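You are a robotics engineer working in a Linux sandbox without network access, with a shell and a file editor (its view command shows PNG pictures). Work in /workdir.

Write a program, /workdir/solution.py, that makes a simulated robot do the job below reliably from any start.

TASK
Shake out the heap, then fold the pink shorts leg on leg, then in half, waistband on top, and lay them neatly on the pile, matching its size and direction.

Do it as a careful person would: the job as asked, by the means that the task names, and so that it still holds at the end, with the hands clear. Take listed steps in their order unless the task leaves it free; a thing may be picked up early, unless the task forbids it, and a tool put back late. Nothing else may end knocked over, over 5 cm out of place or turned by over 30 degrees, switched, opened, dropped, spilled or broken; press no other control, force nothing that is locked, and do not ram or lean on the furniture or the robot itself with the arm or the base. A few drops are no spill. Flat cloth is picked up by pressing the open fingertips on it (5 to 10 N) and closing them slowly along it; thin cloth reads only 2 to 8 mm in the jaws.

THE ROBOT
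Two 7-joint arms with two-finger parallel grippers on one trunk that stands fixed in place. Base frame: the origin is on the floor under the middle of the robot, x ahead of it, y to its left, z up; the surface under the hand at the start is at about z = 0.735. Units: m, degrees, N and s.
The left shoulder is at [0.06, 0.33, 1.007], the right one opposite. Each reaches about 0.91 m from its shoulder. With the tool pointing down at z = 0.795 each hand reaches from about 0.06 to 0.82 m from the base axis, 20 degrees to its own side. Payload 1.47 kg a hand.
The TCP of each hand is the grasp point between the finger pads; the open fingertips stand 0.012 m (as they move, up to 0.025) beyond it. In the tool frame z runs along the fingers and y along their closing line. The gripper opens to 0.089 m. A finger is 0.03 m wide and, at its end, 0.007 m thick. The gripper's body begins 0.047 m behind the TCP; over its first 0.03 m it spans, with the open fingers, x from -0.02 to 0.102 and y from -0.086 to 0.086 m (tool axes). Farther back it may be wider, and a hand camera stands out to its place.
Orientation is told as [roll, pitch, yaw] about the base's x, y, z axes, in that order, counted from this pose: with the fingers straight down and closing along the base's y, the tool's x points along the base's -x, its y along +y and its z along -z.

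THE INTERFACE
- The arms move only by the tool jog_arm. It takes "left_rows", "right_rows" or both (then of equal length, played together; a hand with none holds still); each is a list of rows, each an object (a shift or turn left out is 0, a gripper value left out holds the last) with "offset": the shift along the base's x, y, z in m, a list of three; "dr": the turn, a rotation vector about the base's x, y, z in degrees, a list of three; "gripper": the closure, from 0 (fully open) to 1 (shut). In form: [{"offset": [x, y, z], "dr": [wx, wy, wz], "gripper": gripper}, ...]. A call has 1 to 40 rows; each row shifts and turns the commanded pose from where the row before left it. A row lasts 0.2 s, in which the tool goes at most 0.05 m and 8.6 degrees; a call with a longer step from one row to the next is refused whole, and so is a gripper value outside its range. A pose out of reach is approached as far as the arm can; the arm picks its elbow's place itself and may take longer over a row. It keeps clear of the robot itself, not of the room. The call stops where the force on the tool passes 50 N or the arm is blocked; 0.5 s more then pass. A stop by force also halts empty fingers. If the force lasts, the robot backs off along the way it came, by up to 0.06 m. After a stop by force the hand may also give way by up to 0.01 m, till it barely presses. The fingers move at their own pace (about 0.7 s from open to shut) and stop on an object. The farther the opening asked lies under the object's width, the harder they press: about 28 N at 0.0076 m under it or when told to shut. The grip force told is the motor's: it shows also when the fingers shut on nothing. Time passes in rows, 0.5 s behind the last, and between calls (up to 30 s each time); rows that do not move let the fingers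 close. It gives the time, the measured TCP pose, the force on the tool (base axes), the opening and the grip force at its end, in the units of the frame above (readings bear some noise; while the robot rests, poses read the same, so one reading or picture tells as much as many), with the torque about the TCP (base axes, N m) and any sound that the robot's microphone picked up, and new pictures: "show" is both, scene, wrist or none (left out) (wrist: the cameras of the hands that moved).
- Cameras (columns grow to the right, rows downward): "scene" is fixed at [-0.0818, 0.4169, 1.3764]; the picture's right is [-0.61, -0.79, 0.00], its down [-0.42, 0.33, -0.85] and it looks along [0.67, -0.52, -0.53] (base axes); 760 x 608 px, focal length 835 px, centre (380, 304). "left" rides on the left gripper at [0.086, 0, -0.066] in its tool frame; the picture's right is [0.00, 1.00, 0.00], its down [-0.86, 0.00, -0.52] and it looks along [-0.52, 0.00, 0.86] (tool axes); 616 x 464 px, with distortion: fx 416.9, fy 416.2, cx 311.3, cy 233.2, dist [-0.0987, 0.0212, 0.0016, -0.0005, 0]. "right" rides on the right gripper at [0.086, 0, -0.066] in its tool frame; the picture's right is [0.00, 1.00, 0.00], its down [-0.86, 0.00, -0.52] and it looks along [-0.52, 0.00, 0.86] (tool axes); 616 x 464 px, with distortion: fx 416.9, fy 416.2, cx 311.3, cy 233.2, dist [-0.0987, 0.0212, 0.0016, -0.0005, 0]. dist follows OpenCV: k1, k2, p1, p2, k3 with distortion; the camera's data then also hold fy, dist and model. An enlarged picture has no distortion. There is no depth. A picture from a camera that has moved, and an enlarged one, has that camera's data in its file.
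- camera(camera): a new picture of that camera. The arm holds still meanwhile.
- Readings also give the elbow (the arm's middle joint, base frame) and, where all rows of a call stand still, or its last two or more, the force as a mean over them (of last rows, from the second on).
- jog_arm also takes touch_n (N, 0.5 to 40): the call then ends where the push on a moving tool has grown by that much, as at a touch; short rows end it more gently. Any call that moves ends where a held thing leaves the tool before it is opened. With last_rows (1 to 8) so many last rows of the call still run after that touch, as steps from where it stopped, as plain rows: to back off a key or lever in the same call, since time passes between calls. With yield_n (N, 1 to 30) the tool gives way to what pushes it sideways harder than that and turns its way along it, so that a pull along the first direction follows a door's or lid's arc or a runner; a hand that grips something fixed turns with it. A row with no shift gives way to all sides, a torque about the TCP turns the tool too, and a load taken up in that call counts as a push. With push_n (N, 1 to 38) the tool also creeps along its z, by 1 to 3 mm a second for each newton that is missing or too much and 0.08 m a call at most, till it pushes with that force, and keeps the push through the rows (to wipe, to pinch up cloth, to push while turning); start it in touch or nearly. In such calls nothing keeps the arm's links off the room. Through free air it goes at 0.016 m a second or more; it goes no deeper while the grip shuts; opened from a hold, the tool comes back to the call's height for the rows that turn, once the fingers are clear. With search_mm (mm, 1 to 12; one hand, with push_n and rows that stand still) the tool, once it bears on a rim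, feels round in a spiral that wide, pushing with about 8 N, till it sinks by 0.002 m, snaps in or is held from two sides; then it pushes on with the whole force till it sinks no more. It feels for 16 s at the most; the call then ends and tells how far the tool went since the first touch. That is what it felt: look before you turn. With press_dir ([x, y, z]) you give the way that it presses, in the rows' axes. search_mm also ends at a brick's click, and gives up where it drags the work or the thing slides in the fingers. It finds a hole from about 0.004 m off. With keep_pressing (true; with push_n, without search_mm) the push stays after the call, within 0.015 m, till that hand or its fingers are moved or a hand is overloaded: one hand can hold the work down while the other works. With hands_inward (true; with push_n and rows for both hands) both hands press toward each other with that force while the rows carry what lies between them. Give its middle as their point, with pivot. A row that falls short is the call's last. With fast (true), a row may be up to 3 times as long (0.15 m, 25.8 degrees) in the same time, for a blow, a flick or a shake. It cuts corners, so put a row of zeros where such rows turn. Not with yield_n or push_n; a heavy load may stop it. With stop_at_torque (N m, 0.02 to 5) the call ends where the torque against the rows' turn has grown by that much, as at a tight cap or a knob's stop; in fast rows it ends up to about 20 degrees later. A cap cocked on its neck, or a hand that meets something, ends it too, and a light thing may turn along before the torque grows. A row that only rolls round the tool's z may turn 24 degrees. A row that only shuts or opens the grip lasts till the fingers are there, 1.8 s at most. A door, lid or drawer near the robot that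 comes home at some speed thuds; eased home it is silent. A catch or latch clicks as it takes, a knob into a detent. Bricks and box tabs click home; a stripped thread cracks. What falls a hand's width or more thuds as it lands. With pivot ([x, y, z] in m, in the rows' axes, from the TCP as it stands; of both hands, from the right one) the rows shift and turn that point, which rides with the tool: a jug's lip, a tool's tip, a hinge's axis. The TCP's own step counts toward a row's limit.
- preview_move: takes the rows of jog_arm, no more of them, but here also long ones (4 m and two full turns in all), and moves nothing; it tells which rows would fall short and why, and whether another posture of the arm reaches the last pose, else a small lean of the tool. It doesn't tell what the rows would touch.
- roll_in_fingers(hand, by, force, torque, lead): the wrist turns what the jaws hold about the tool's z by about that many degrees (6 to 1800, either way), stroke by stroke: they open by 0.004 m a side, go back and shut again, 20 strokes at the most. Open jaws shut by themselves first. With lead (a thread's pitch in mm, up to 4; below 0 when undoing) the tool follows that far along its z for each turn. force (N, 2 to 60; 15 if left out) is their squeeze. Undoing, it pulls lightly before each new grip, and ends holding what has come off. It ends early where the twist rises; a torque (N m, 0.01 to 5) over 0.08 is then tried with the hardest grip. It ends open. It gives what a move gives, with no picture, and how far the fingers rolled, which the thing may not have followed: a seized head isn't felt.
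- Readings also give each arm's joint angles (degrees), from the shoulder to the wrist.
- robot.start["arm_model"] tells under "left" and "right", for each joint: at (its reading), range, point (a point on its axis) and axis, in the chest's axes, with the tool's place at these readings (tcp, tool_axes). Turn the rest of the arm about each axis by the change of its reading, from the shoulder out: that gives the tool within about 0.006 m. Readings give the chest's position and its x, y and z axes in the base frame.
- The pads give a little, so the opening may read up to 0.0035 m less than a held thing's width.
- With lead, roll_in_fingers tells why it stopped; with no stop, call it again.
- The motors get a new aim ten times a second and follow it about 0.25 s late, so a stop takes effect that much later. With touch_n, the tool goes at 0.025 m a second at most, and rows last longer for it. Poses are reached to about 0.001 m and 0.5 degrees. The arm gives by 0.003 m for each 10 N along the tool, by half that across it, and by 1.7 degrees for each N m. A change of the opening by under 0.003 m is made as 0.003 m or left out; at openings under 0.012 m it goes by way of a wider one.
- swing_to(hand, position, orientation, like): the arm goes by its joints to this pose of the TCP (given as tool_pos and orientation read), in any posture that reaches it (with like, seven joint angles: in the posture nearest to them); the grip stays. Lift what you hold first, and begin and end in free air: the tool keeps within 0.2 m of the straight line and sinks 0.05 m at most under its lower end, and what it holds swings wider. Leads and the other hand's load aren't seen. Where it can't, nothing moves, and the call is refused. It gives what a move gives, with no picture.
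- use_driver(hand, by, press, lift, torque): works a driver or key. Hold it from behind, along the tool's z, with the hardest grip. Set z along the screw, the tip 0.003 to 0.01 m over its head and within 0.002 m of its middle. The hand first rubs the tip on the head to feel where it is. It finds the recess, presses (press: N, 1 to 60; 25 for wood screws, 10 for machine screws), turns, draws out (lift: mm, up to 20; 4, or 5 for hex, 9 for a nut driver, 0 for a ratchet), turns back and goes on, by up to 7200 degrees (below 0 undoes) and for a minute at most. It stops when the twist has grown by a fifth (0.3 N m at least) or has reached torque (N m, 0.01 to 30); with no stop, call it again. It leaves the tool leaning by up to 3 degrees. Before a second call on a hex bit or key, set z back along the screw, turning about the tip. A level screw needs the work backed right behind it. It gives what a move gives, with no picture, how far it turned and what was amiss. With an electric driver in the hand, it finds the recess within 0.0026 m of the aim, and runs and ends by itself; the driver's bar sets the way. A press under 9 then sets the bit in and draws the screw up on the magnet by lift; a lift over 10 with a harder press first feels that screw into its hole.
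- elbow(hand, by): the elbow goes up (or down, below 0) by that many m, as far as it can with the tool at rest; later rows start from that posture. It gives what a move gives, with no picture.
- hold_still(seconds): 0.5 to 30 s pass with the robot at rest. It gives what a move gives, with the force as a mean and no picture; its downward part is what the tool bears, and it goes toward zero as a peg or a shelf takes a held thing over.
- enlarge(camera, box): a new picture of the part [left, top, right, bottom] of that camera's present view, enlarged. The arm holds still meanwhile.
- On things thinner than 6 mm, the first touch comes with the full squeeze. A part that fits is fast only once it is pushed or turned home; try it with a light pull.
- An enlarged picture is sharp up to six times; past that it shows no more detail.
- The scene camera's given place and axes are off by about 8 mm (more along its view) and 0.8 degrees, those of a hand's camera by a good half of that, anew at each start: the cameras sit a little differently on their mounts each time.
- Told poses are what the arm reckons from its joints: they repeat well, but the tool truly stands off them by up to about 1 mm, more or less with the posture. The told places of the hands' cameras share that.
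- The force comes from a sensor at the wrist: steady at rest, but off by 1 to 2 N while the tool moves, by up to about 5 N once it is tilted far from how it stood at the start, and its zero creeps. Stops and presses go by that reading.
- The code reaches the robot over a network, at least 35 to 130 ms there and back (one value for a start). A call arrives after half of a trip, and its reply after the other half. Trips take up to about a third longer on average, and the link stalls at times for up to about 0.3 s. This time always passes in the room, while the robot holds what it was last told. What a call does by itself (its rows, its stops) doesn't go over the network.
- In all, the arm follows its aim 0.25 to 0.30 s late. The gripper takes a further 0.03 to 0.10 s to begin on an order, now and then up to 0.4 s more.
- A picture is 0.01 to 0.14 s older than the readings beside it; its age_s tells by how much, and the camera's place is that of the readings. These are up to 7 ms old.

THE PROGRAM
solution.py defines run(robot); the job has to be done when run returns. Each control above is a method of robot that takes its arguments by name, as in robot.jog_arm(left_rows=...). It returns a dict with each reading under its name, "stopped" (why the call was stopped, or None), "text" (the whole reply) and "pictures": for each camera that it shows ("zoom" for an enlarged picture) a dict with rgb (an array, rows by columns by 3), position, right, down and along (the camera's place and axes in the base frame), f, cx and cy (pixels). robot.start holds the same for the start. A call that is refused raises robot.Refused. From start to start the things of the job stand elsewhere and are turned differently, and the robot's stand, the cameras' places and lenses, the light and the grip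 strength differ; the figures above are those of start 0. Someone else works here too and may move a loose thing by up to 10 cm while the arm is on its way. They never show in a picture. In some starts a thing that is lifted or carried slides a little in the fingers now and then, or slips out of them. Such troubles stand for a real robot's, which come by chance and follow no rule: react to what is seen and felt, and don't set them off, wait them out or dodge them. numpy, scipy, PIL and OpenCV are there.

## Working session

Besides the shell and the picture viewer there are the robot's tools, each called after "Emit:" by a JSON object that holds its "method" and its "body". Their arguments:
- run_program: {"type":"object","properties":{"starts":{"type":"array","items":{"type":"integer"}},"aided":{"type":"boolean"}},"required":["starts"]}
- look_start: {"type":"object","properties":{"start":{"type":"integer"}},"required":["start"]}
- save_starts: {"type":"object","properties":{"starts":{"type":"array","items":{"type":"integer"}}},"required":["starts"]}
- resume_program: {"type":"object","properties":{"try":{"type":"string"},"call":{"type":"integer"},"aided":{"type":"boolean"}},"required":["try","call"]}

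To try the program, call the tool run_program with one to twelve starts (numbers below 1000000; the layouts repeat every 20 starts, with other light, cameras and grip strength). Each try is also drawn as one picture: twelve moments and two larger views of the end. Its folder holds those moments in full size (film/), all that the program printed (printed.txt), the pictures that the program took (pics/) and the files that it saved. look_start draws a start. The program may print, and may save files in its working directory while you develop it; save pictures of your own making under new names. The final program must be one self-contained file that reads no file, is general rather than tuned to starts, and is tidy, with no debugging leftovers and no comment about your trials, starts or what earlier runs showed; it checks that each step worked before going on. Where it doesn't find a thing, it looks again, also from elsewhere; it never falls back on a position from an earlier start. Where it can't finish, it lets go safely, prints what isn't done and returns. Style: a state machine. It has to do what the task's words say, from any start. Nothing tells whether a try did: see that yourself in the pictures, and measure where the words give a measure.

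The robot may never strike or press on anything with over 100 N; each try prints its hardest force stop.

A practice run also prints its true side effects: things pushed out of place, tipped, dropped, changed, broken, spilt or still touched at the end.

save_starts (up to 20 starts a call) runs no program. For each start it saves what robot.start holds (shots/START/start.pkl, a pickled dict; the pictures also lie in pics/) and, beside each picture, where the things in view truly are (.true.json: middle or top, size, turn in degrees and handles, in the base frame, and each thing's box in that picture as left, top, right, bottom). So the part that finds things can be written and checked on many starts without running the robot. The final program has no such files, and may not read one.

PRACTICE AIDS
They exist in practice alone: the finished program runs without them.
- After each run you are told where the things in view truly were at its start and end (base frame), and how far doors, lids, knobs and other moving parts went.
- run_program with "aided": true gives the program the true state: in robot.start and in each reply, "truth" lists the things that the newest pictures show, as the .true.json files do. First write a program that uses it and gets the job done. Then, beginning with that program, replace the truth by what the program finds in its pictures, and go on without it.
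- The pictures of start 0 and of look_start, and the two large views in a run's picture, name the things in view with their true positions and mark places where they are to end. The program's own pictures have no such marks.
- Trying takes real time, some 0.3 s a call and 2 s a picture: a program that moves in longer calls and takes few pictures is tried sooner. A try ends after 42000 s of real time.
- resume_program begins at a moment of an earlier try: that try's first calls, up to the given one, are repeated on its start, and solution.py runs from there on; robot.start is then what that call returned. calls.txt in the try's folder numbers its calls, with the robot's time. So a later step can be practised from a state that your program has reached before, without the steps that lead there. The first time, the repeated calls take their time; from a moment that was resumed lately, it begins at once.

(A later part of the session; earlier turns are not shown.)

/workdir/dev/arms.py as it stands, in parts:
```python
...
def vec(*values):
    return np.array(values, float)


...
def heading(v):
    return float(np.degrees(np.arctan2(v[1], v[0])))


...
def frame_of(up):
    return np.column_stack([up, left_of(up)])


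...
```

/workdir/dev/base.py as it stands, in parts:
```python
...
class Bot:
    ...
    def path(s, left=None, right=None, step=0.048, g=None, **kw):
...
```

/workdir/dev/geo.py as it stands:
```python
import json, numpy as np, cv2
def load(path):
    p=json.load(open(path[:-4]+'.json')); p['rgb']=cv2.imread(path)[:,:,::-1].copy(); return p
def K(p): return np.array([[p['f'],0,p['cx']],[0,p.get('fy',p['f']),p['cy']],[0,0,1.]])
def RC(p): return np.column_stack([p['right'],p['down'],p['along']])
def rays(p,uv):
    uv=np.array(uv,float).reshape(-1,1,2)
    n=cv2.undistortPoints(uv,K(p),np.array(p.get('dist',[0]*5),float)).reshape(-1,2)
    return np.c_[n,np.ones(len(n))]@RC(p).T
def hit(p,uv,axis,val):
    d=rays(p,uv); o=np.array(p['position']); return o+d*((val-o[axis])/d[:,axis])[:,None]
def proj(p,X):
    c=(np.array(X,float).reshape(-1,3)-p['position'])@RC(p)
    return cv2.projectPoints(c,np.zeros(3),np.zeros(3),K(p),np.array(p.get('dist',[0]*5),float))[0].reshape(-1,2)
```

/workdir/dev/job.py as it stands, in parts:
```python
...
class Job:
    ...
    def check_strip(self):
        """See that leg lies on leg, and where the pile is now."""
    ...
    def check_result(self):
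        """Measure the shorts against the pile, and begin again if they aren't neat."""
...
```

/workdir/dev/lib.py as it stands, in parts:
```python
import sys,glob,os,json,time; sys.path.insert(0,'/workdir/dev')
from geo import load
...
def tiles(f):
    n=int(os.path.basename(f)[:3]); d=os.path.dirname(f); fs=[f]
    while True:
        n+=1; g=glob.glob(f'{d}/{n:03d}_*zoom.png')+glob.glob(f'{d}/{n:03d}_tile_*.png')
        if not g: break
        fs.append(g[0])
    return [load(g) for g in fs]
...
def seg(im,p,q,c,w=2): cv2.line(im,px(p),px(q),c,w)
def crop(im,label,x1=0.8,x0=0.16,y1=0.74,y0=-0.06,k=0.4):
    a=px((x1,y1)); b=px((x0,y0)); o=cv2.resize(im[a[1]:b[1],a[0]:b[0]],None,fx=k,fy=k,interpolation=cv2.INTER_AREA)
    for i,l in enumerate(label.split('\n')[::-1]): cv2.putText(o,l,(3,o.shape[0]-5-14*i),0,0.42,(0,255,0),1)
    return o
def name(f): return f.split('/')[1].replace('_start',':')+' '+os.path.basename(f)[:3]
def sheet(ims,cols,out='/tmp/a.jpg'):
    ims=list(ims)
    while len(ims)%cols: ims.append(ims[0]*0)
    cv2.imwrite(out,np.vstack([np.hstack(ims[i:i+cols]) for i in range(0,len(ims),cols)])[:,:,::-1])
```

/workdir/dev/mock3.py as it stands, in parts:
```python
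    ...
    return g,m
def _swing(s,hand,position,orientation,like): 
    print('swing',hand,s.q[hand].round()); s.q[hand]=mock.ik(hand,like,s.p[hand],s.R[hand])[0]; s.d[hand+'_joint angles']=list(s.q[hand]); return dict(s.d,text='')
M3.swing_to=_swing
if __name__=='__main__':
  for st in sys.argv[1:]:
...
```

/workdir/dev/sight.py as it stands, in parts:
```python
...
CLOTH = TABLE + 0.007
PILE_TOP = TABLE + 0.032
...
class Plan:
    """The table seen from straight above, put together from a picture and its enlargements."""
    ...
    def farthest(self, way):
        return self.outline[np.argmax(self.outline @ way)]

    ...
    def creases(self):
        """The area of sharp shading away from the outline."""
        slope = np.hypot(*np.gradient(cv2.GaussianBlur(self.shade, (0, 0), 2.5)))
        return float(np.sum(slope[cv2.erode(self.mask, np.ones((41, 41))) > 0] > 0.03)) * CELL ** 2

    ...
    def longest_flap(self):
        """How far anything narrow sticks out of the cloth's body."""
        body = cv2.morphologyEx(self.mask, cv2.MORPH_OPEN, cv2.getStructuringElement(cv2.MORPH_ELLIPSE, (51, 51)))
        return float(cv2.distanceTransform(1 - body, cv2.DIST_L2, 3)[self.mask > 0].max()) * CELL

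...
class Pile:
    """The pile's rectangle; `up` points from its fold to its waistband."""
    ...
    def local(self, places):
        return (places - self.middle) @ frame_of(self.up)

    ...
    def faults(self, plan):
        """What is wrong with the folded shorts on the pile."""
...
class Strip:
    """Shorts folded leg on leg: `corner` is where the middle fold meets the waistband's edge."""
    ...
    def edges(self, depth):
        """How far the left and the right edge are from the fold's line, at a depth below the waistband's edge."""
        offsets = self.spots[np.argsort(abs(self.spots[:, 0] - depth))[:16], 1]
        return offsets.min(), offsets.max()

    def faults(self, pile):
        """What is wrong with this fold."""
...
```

```bash
cd /workdir; cat > dev/t_u.py <<'E'
"""Unaided runs: every strip and result picture, measured. usage: out-kind(result|strip|last) cols runs..."""
import sys; sys.path.insert(0,'/workdir/dev')
from lib import *
def views(d):
    out=[]
    for f in sorted(glob.glob(d+'/pics/*_right.png')):
        j=json.load(open(f[:-4]+'.json'))
        if j['position'][2]>1.42 and j['position'][1]<0 and int(os.path.basename(f)[:3])>20: out.append(f)
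    return out
def tl(f):
    n=int(os.path.basename(f)[:3]); d=os.path.dirname(f); fs=[f]
    while os.path.exists(f'{d}/{n+1:03d}_zoom.png'): n+=1; fs.append(f'{d}/{n:03d}_zoom.png')
    return [load(g) for g in fs]
def told(d):
    st=int(d.split('start')[-1].split('_')[0])%20
    for s in [st]+list(range(100+st,220,20)):
        for cam in ('scene','right','left'):
            f=f'shots/{s}/pics/000_{cam}.true.json'
            if os.path.exists(f):
                p=[t for t in json.load(open(f))['things'] if 'folded' in t['name'] and t['centre'][2]>0.75]
                if p: return p[0]
if __name__=='__main__':
  kind,cols=sys.argv[1],int(sys.argv[2]); ims=[]; r=lambda v:np.round(np.array(v)*1000).astype(int).tolist()
  for d in sys.argv[3:]:
    pile=None; vs=views(d); T=told(d)
    for f in vs:
        ps=tl(f)
        try: P=Plan(ps,CLOTH+0.003)
        except Setback: continue
        if P.points[:,1].mean()>0:
            try: pile=Pile(ps[0]); t=Strip(P,vec(1,0))
            except Setback as e: print(name(f),e); continue
            if kind!='last': print(name(f),'strip skew %.1f'%t.skew,'len,w,dw',r([t.length,t.width,t.width-pile.size[1]]),'area,crease',r([P.area,P.creases()]),'e',r([t.edges(0.02)[1],t.edges(0.36)[0]]),t.faults(pile))
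            if kind=='strip': ims.append(crop(np.clip(P.rgb*min(3,150/np.median(P.rgb[P.mask>0])),0,255).astype(np.uint8),name(f)+' dw %d'%(1000*(t.width-pile.size[1]))+'\n'+' '.join(x[:14] for x in t.faults(pile)),0.78,0.16,0.4,-0.1,0.62))
        elif pile and (kind!='last' or f==vs[-1]):
            P=Plan(ps,PILE_TOP+0.014); s=pile.local(P.outline); lo,hi=s.min(0),s.max(0)
            print(name(f),'  RESULT size',r(hi-lo),'pile',r(pile.size),'over far,left',r(hi-pile.size/2),'near,right',r(-lo-pile.size/2),'area,crease,flap',r([P.area,P.creases(),P.longest_flap()]),pile.faults(P))
            if kind!='strip':
                im=np.clip(P.rgb*min(3,150/np.median(P.rgb[P.mask>0])),0,255).astype(np.uint8); F=frame_of(pile.up); Q=[pile.middle+F@(pile.size/2*k) for k in ((1,1),(1,-1),(-1,-1),(-1,1))]
                for i in range(4): seg(im,Q[i],Q[(i+1)%4],(255,255,0),1)
                c=np.round(pile.middle,2); big=np.pad(im,((0,0),(0,0),(0,0))); ims.append(cv2.resize(crop(big,name(f)+'\n'+' '.join(x[:12] for x in pile.faults(P)),c[0]+0.21,c[0]-0.21,c[1]+0.22,c[1]-0.22,1.0),(440,420)))
  if ims: sheet(ims,cols)
E
python3 dev/t_u.py result 4 runs/021_start*
```

```text
021:300 139 strip skew 4.6 len,w,dw [475, 318, 15] area,crease [123, 1] e [193, 7] ['the fold misses the crotch']
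021:300 285 strip skew -1.6 len,w,dw [480, 312, 10] area,crease [119, 1] e [190, 13] []
021:300 306   RESULT size [278, 304] pile [273, 302] over far,left [0, -6] near,right [5, 8] area,crease,flap [73, 2, 11] []
021:301 293 strip skew -0.4 len,w,dw [472, 332, 29] area,crease [121, 0] e [192, 11] ["their width isn't the pile's"]
021:301 409 strip skew 2.2 len,w,dw [477, 319, 16] area,crease [117, 0] e [193, 27] []
021:301 430   RESULT size [258, 316] pile [272, 303] over far,left [-18, 4] near,right [3, 8] area,crease,flap [71, 2, 10] ["their size isn't the pile's"]
021:301 610 strip skew -1.1 len,w,dw [476, 317, 13] area,crease [115, 0] e [181, 29] []
021:301 630   RESULT size [275, 310] pile [272, 304] over far,left [5, -6] near,right [-2, 12] area,crease,flap [73, 3, 11] []
021:302 141 strip skew 0.9 len,w,dw [472, 308, 5] area,crease [114, 0] e [186, 16] []
021:302 164   RESULT size [278, 305] pile [270, 304] over far,left [1, -8] near,right [6, 9] area,crease,flap [72, 2, 13] []
021:303 144 strip skew 4.8 len,w,dw [468, 307, 5] area,crease [111, 0] e [176, 24] []
021:303 167   RESULT size [282, 289] pile [270, 302] over far,left [11, 3] near,right [1, -16] area,crease,flap [71, 2, 11] ["their size isn't the pile's"]
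021:303 324 strip skew 1.9 len,w,dw [456, 312, 10] area,crease [110, 0] e [181, 29] []
021:303 345   RESULT size [291, 308] pile [269, 302] over far,left [13, 5] near,right [8, 1] area,crease,flap [73, 2, 12] []
021:304 140 strip skew 3.4 len,w,dw [478, 339, 33] area,crease [123, 1] e [187, 24] ["their width isn't the pile's"]
021:304 262 strip skew 3.6 len,w,dw [479, 329, 23] area,crease [121, 0] e [191, 20] []
021:304 284   RESULT size [272, 318] pile [275, 306] over far,left [1, -5] near,right [-5, 17] area,crease,flap [75, 2, 11] []
021:305 169 strip skew -1.1 len,w,dw [464, 320, 18] area,crease [115, 1] e [192, 25] []
021:305 191   RESULT size [281, 313] pile [270, 302] over far,left [5, 5] near,right [6, 7] area,crease,flap [72, 3, 10] []
021:306 141 strip skew 6.4 len,w,dw [479, 304, -2] area,crease [115, 0] e [193, 22] []
021:306 164   RESULT size [285, 298] pile [275, 307] over far,left [-2, -16] near,right [12, 8] area,crease,flap [73, 3, 11] ["their size isn't the pile's"]
021:306 321 strip skew 1.7 len,w,dw [473, 323, 17] area,crease [115, 0] e [186, 31] []
021:306 343   RESULT size [291, 319] pile [275, 307] over far,left [5, -3] near,right [11, 16] area,crease,flap [76, 3, 12] []
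021:307 176 strip skew 1.6 len,w,dw [467, 307, 4] area,crease [115, 0] e [186, 16] []
021:307 198   RESULT size [264, 301] pile [271, 303] over far,left [-1, -4] near,right [-6, 3] area,crease,flap [70, 3, 9] []
021:308 141 strip skew 0.3 len,w,dw [476, 312, 6] area,crease [118, 1] e [190, 15] []
021:308 164   RESULT size [273, 307] pile [274, 306] over far,left [0, -4] near,right [0, 5] area,crease,flap [74, 2, 11] []
021:309 147 strip skew -0.0 len,w,dw [473, 298, -1] area,crease [118, 0] e [186, 13] []
021:309 169   RESULT size [273, 298] pile [270, 299] over far,left [4, -5] near,right [-2, 4] area,crease,flap [73, 2, 12] []
021:310 165 strip skew 3.8 len,w,dw [460, 310, 8] area,crease [114, 0] e [191, 17] []
021:310 188   RESULT size [318, 438] pile [271, 303] over far,left [43, 136] near,right [4, -1] area,crease,flap [104, 3, 11] ["their edges aren't over the pile's", "their size isn't the pile's", "the waistband doesn't show on top"]
021:310 347 strip skew 3.8 len,w,dw [464, 322, 20] area,crease [114, 0] e [190, 34] []
021:310 368   RESULT size [282, 301] pile [271, 303] over far,left [9, 1] near,right [2, -2] area,crease,flap [73, 2, 10] []
021:311 143 strip skew 0.6 len,w,dw [478, 320, 18] area,crease [115, 0] e [183, 31] []
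021:311 166   RESULT size [273, 314] pile [272, 302] over far,left [-4, 0] near,right [5, 12] area,crease,flap [72, 3, 11] ["the waistband doesn't show on top"]
```

View /tmp/a.jpg

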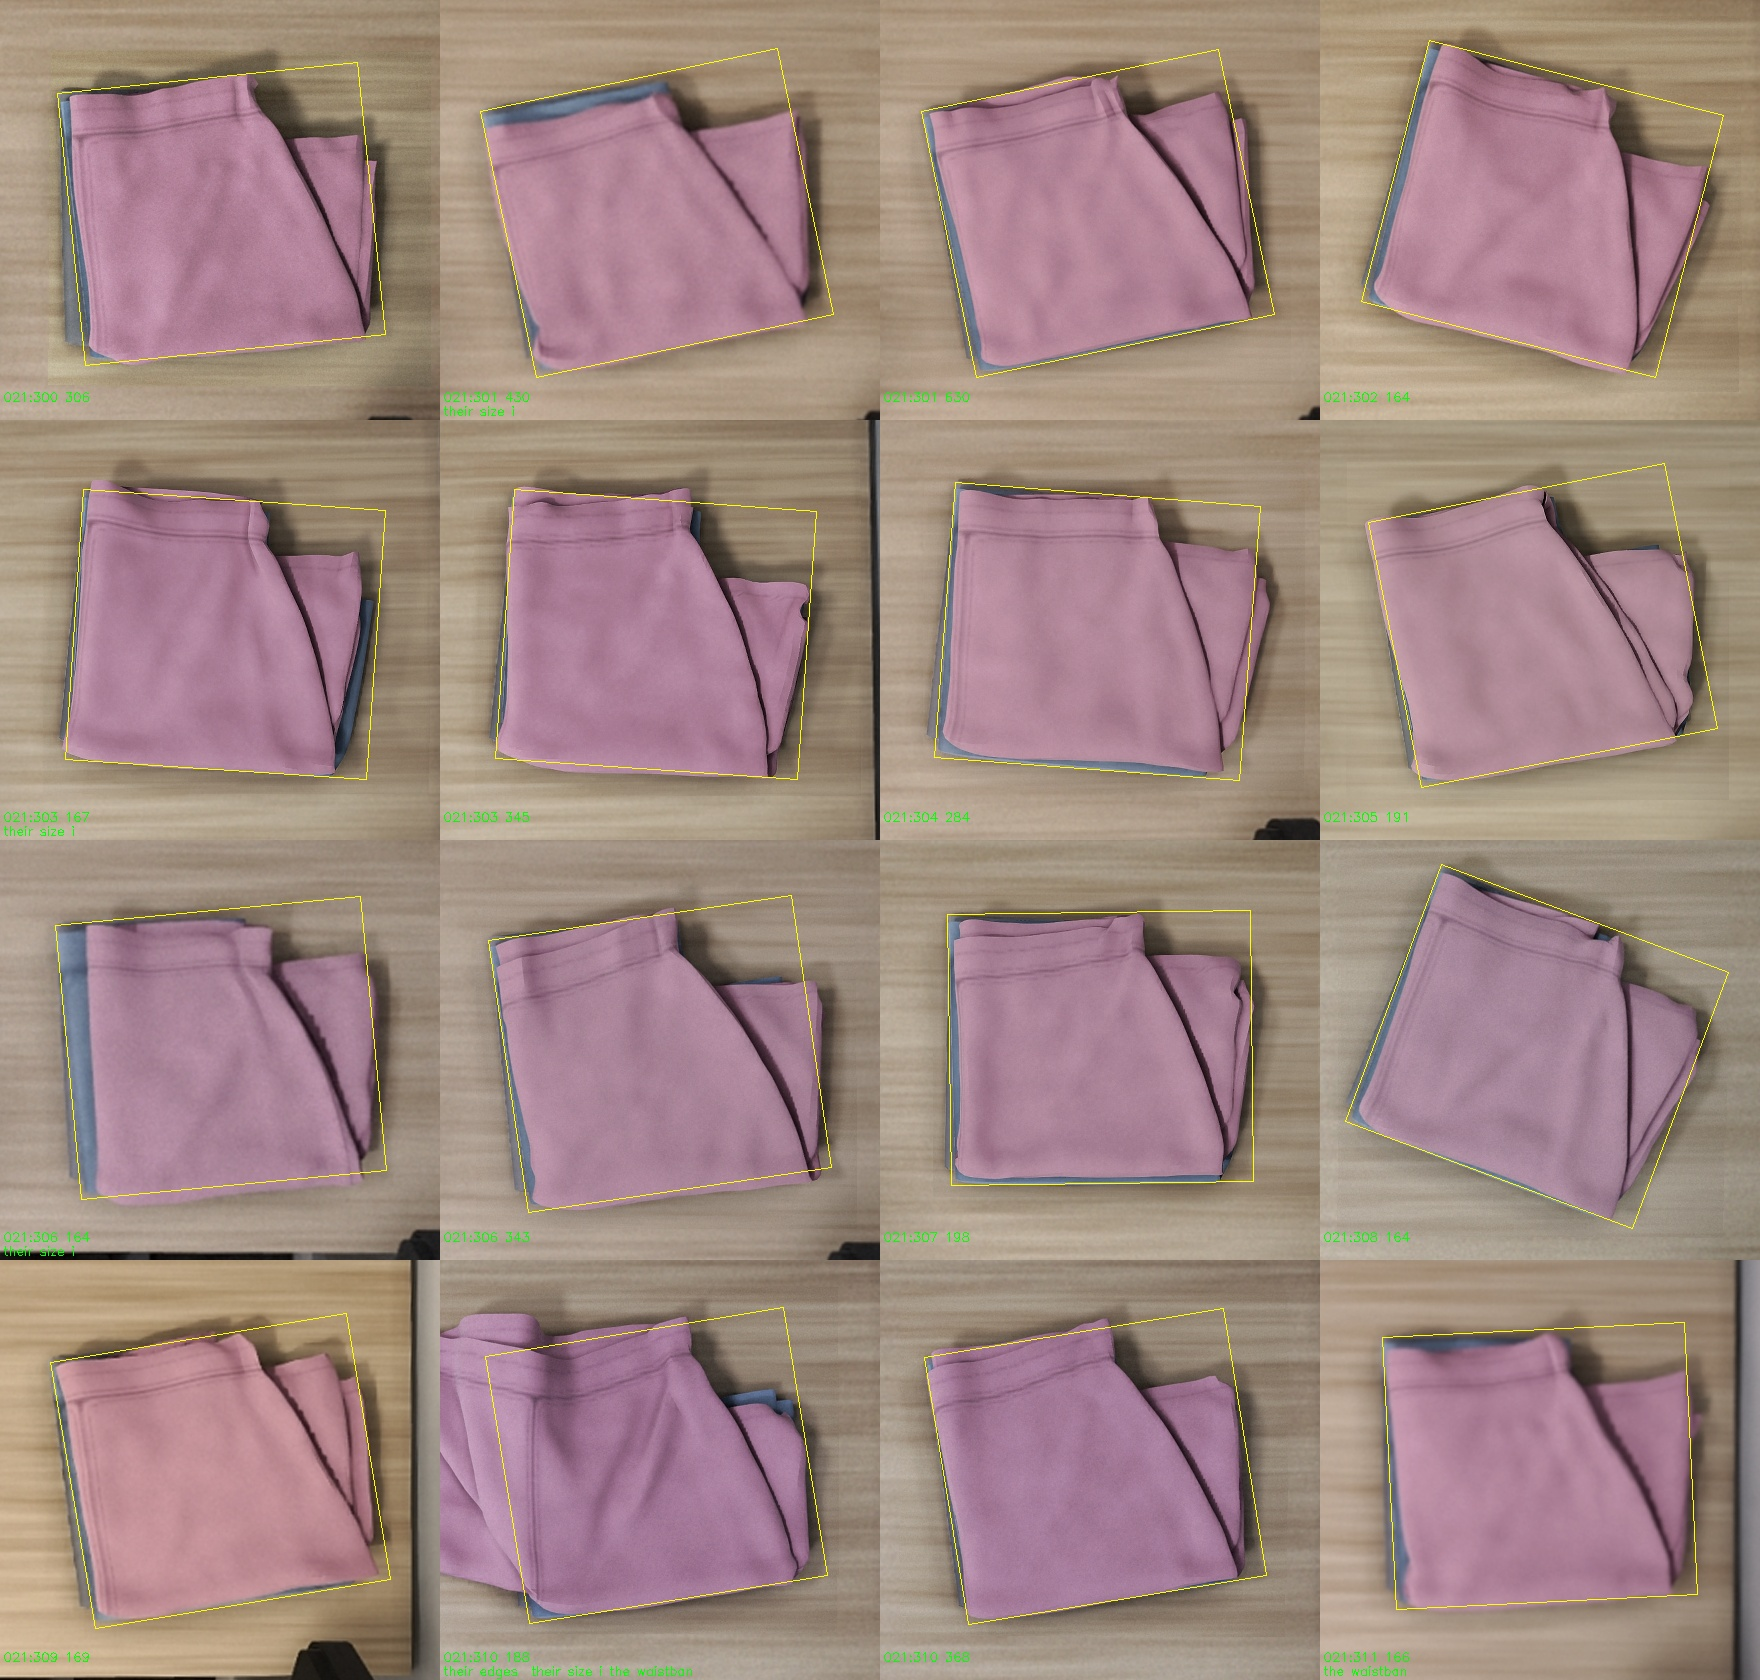

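```bash
cd /workdir; python3 dev/t_u.py strip 7 runs/021_start* >/dev/null; python3 - <<'E'
import cv2,glob,numpy as np
ims=[]
for d in sorted(glob.glob('runs/021_start*')):
    im=cv2.imread(d+'/film.png')[600:1000,70:570]; im=cv2.resize(im[90:330,200:500],(480,384),interpolation=cv2.INTER_CUBIC); cv2.putText(im,d[-3:],(4,16),0,0.6,(0,0,255),1); ims.append(im)
cv2.imwrite('/tmp/b.jpg',np.vstack([np.hstack(ims[i:i+4]) for i in (0,4,8)]))
E
```

```text
(no output)
```

View /tmp/a.jpg

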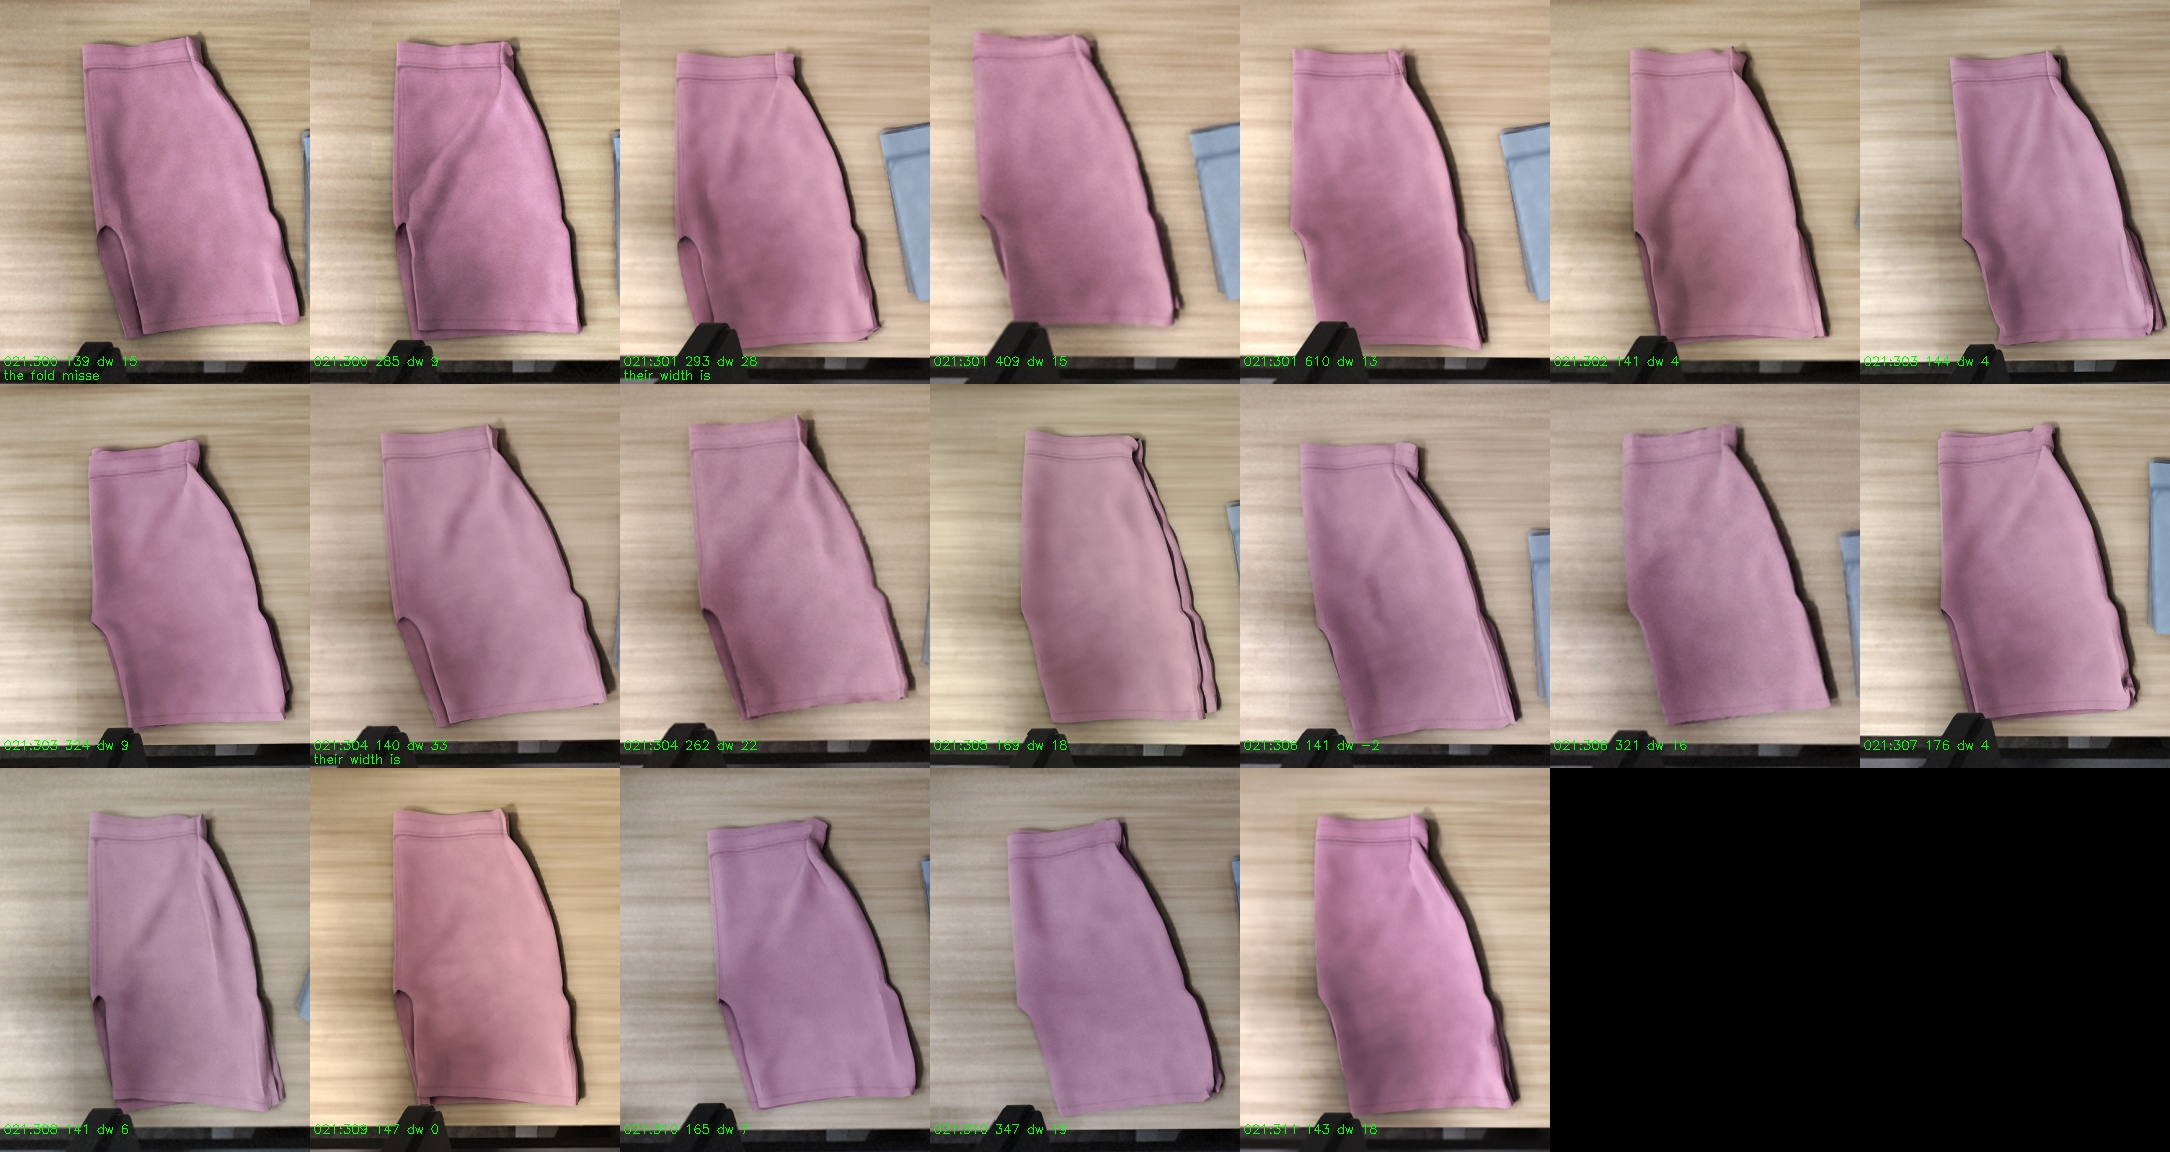

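View /tmp/b.jpg

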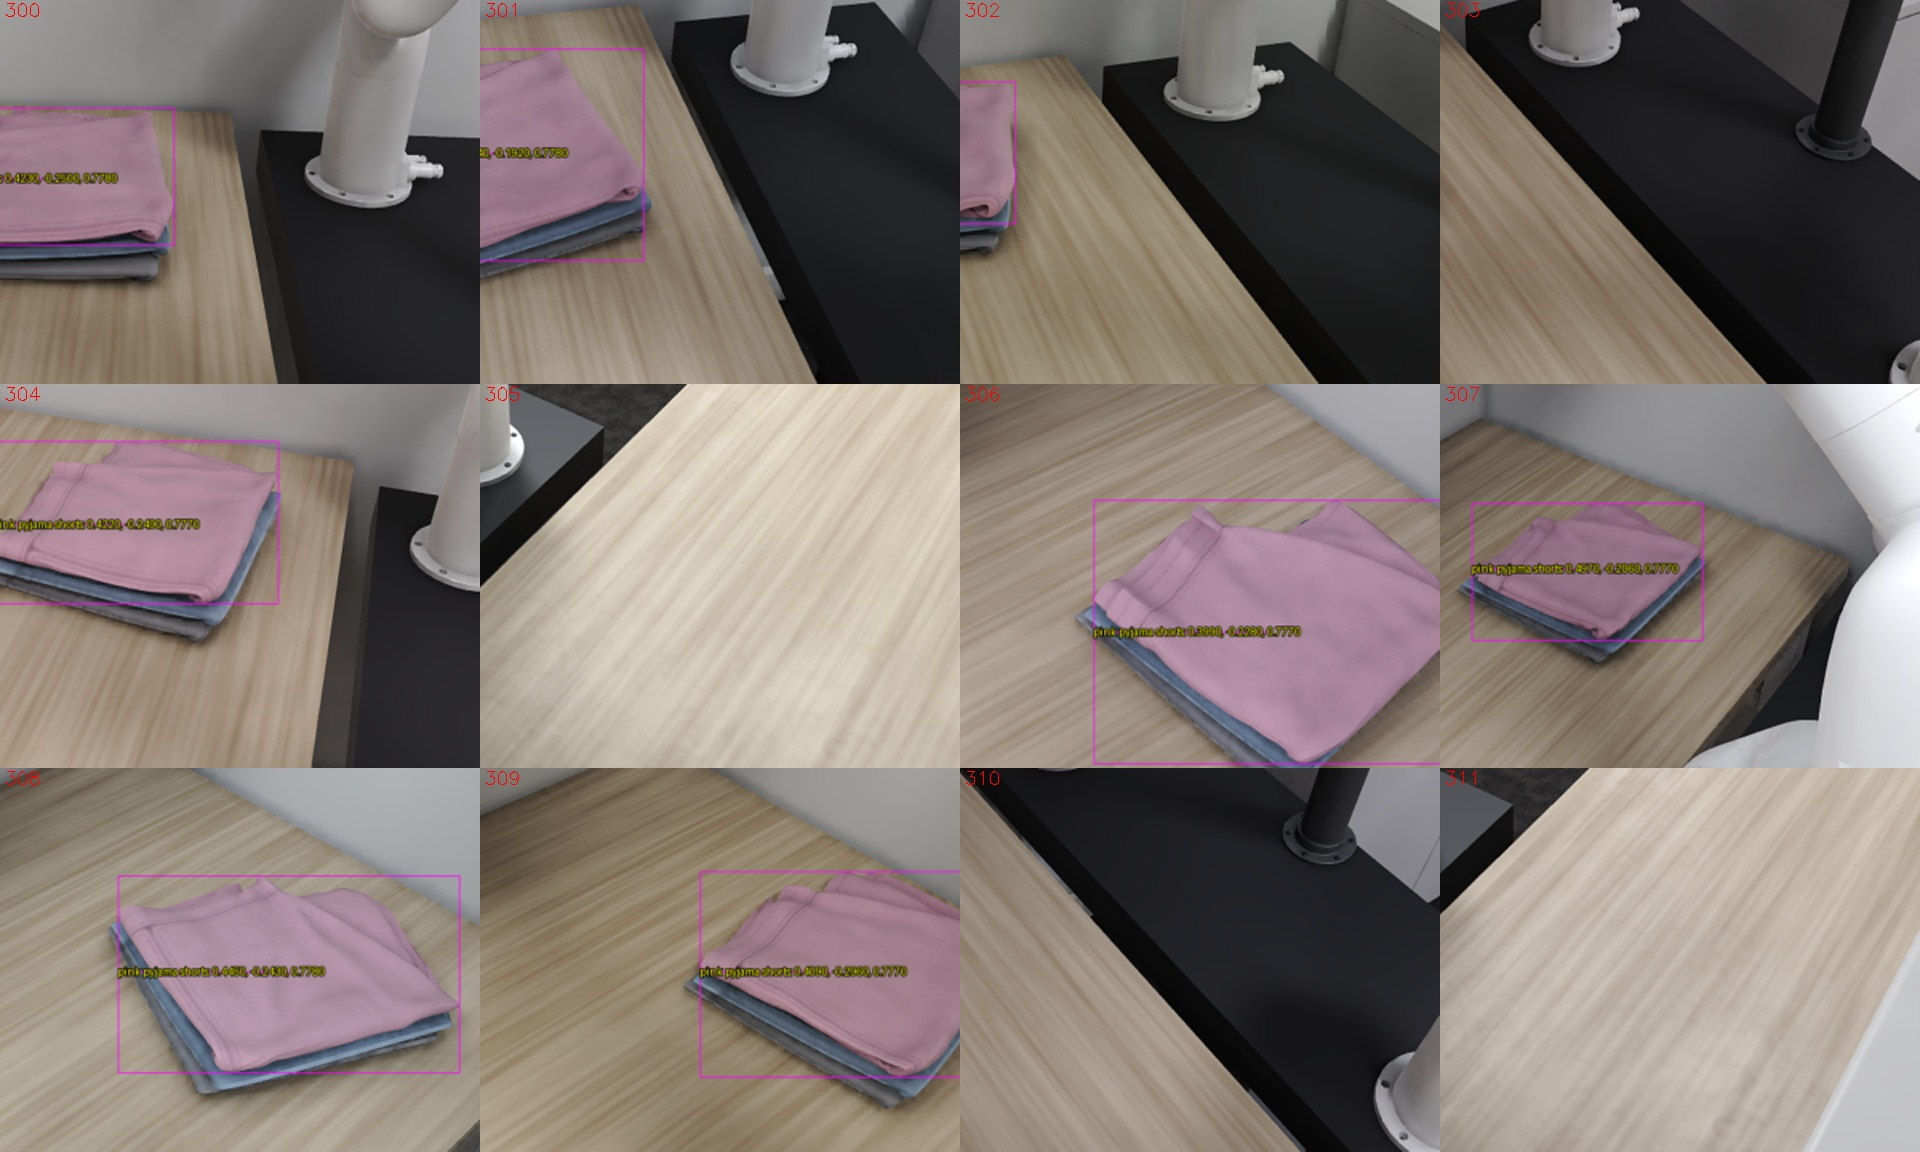

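```bash
cd /workdir; cat > /tmp/sl.py <<'E'
import sys; sys.path.insert(0,'/workdir/dev')
from t_u import *
R=[]
def meas(tag,ps,pr):
    pile=Pile(ps[0]); t=Strip(Plan(ps,CLOTH+0.003),vec(1,0)); P=Plan(pr,PILE_TOP+0.014); s=pile.local(P.outline); lo,hi=s.min(0),s.max(0)
    if np.ptp(s[:,1])>0.36: return
    a,c=s.T
    L=(c>hi[1]-0.035)&(abs(a)<0.095); N=(a<lo[0]+0.035)&(abs(c-0.015)<0.095); Fr=(a>hi[0]-0.035)&(c>0)&(c<0.125)
    la=np.polyfit(a[L],c[L],1); na=np.polyfit(c[N],a[N],1); fa=np.polyfit(c[Fr],a[Fr],1)
    left,near,far=np.degrees(la[0]),-np.degrees(na[0]),-np.degrees(fa[0])
    R.append([left,near,far,1000*(t.width-pile.size[1]),1000*(hi[1]-lo[1]-pile.size[1]),1000*(hi[0]-lo[0]-pile.size[0]),1000*(la[1]-pile.size[1]/2),1000*(-lo[1]-pile.size[1]/2),1000*(-na[1]-pile.size[0]/2),1000*(np.polyval(fa,0.06)-pile.size[0]/2),heading(pile.up),1000*t.length])
    print(tag,np.round(R[-1],1).tolist())
print('left near far angles | strip dw, result dw, dd | left,right,near,far edge | pile heading, strip len')
for d in sorted(glob.glob('runs/020_start*')):
    r=sorted(glob.glob(d+'/my/*check_result.view_right.png'))
    if r: meas(name(r[0]),tiles(sorted(glob.glob(d+'/my/*check_strip.view_right.png'))[0]),tiles(r[0]))
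for d in sorted(glob.glob(sys.argv[1])):
    last=None
    for f in views(d):
        ps=tl(f)
        try: P=Plan(ps,CLOTH)
        except Setback: continue
        if P.points[:,1].mean()>0: last=ps
        elif last: meas(name(f),last,ps); last=None
R=np.array(R); print('mean',R.mean(0).round(1).tolist()); print('sd  ',R.std(0).round(1).tolist())
X=np.c_[np.ones(len(R)),R[:,3],R[:,1]-R[:,0],R[:,0],R[:,10]]
for k,n in ((4,'result dw'),(7,'right'),(6,'left')):
    w=np.linalg.lstsq(X,R[:,k],rcond=None)[0]; print(n,'~ 1, strip dw, near-left, left, heading',w.round(2),'res',np.std(R[:,k]-X@w).round(1))
for k,n in ((0,'left ang'),(1,'near ang'),(5,'dd'),(8,'near'),(9,'far')):
    X=np.c_[np.ones(len(R)),R[:,10],R[:,11]-472]; w=np.linalg.lstsq(X,R[:,k],rcond=None)[0]; print(n,'~1, heading, len',w.round(2),np.std(R[:,k]-X@w).round(1))
E
python3 /tmp/sl.py 'runs/021_start*'
```

```text
left near far angles | strip dw, result dw, dd | left,right,near,far edge | pile heading, strip len
020:38 163 [-1.3, -1.1, -0.6, 11.8, 2.9, 8.7, -10.6, 2.4, -0.8, 2.6, 6.6, 459.4]
020:39 138 [0.7, 0.1, 0.6, -7.2, -9.7, -3.5, -12.6, -0.6, 0.4, -9.4, 11.0, 483.6]
020:40 165 [2.5, -0.7, -0.0, -0.5, 0.7, 11.0, -10.8, 6.7, 6.2, -3.1, 3.0, 468.9]
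020:41 141 [2.6, 0.2, 4.3, 12.6, 16.9, 2.5, -4.1, 14.4, -2.6, -1.9, 12.4, 475.4]
020:42 144 [3.5, -0.3, 2.5, 11.0, 8.1, 1.4, -0.4, 3.4, -3.1, -1.4, -14.1, 475.4]
020:43 141 [-0.7, -1.9, 0.4, 7.3, 6.1, 3.3, -7.3, 6.0, -6.4, 4.2, -4.6, 469.8]
020:49 163 [3.8, 0.7, 4.6, 14.5, 10.0, 12.1, -3.2, 5.8, -0.5, 6.1, 9.9, 472.2]
020:51 137 [4.3, 1.0, 6.8, 29.3, 24.9, 3.7, 6.3, 11.6, 3.0, -10.5, 3.3, 473.8]
021:300 306 [1.0, -0.4, 0.9, 9.6, 2.0, 5.4, -9.6, 8.3, 3.3, -5.1, 5.9, 480.0]
021:301 430 [3.9, 0.2, 0.1, 15.8, 12.1, -14.4, -0.8, 7.7, 1.5, -21.4, 11.9, 476.6]
021:301 630 [1.8, -0.0, 3.4, 13.4, 5.9, 2.8, -10.0, 12.2, -4.1, 0.4, 11.9, 476.2]
021:302 164 [0.5, 0.3, -2.9, 4.7, 1.4, 7.5, -11.3, 9.4, 3.4, -6.7, -14.4, 472.4]
021:303 167 [-0.3, 0.3, -0.4, 4.7, -13.3, 12.3, -4.1, -16.2, -0.2, 6.0, -3.9, 468.3]
021:303 345 [3.9, 1.6, 2.7, 9.6, 5.9, 21.5, -2.0, 1.3, 4.5, 3.0, -4.0, 455.8]
021:304 284 [1.2, 2.0, 3.8, 23.0, 11.2, -3.5, -8.1, 16.7, -8.4, -4.9, -4.4, 479.0]
021:305 191 [2.5, -1.4, 2.1, 18.3, 11.8, 11.2, 0.3, 6.7, 3.7, -1.5, 11.2, 464.1]
021:306 164 [-2.3, 0.8, 3.9, -2.1, -8.3, 9.6, -24.4, 7.5, 8.7, -7.4, 5.5, 478.6]
021:306 343 [2.3, -1.2, 3.0, 16.6, 12.2, 15.6, -7.0, 15.7, 6.1, -0.3, 8.5, 473.4]
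021:307 198 [1.0, -0.1, -0.1, 4.4, -1.4, -6.9, -9.2, 3.0, -6.9, -7.8, 0.8, 466.5]
021:308 164 [2.2, 1.0, 3.9, 6.2, 1.0, -0.3, -7.6, 4.6, -3.3, -5.4, -20.5, 475.7]
021:309 169 [0.1, 1.4, 3.2, -0.9, -1.2, 2.3, -8.0, 3.6, -5.3, 0.1, 9.4, 473.1]
021:310 368 [1.7, 0.9, 0.2, 19.9, -1.3, 11.7, -2.8, -2.5, 0.4, 2.6, 9.3, 464.4]
021:311 166 [3.8, 0.9, 2.3, 18.4, 12.4, 0.6, -7.5, 12.5, 2.9, -13.9, 2.9, 477.8]
mean [1.7, 0.2, 1.9, 10.4, 4.8, 5.0, -6.7, 6.1, 0.1, -3.3, 2.5, 472.2]
sd   [1.8, 1.0, 2.2, 8.5, 8.7, 7.8, 5.8, 6.9, 4.5, 6.5, 9.1, 6.6]
result dw ~ 1, strip dw, near-left, left, heading [-4.53  0.61 -1.41  0.47  0.03] res 4.3
right ~ 1, strip dw, near-left, left, heading [ 2.32  0.29 -0.34  0.06  0.07] res 6.2
left ~ 1, strip dw, near-left, left, heading [-12.26   0.27  -0.8    0.99  -0.06] res 3.4
left ang ~1, heading, len [1.67 0.01 0.  ] 1.8
near ang ~1, heading, len [ 0.22 -0.02  0.03] 0.9
dd ~1, heading, len [ 5.04  0.03 -0.67] 6.4
near ~1, heading, len [-0.11  0.1  -0.06] 4.4
far ~1, heading, len [-3.14 -0.02 -0.51] 5.5
```

```bash
cd /workdir; python3 - <<'E'
import sys; sys.path.insert(0,'/workdir/dev')
from t_u import *
ims=[]
for s,n0 in ((303,167),(306,164),(310,188),(301,430),(300,139),(304,140)):
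    fs=[f for f in sorted(glob.glob(f'runs/021_start{s}/pics/*_left.png')) if int(os.path.basename(f)[:3])>n0 and json.load(open(f[:-4]+'.json'))['position'][2]>1.4][:3]
    for f in fs:
        P=Plan(tl(f),CLOTH); im=np.clip(P.rgb*min(3,150/np.median(P.rgb[P.mask>0])),0,255).astype(np.uint8); dot(im,P.farthest(vec(0,-1)),(0,255,0),8)
        ims.append(crop(im,name(f),0.78,0.16,0.88,-0.1,0.33))
sheet(ims,6)
E
```

```text
(no output)
```

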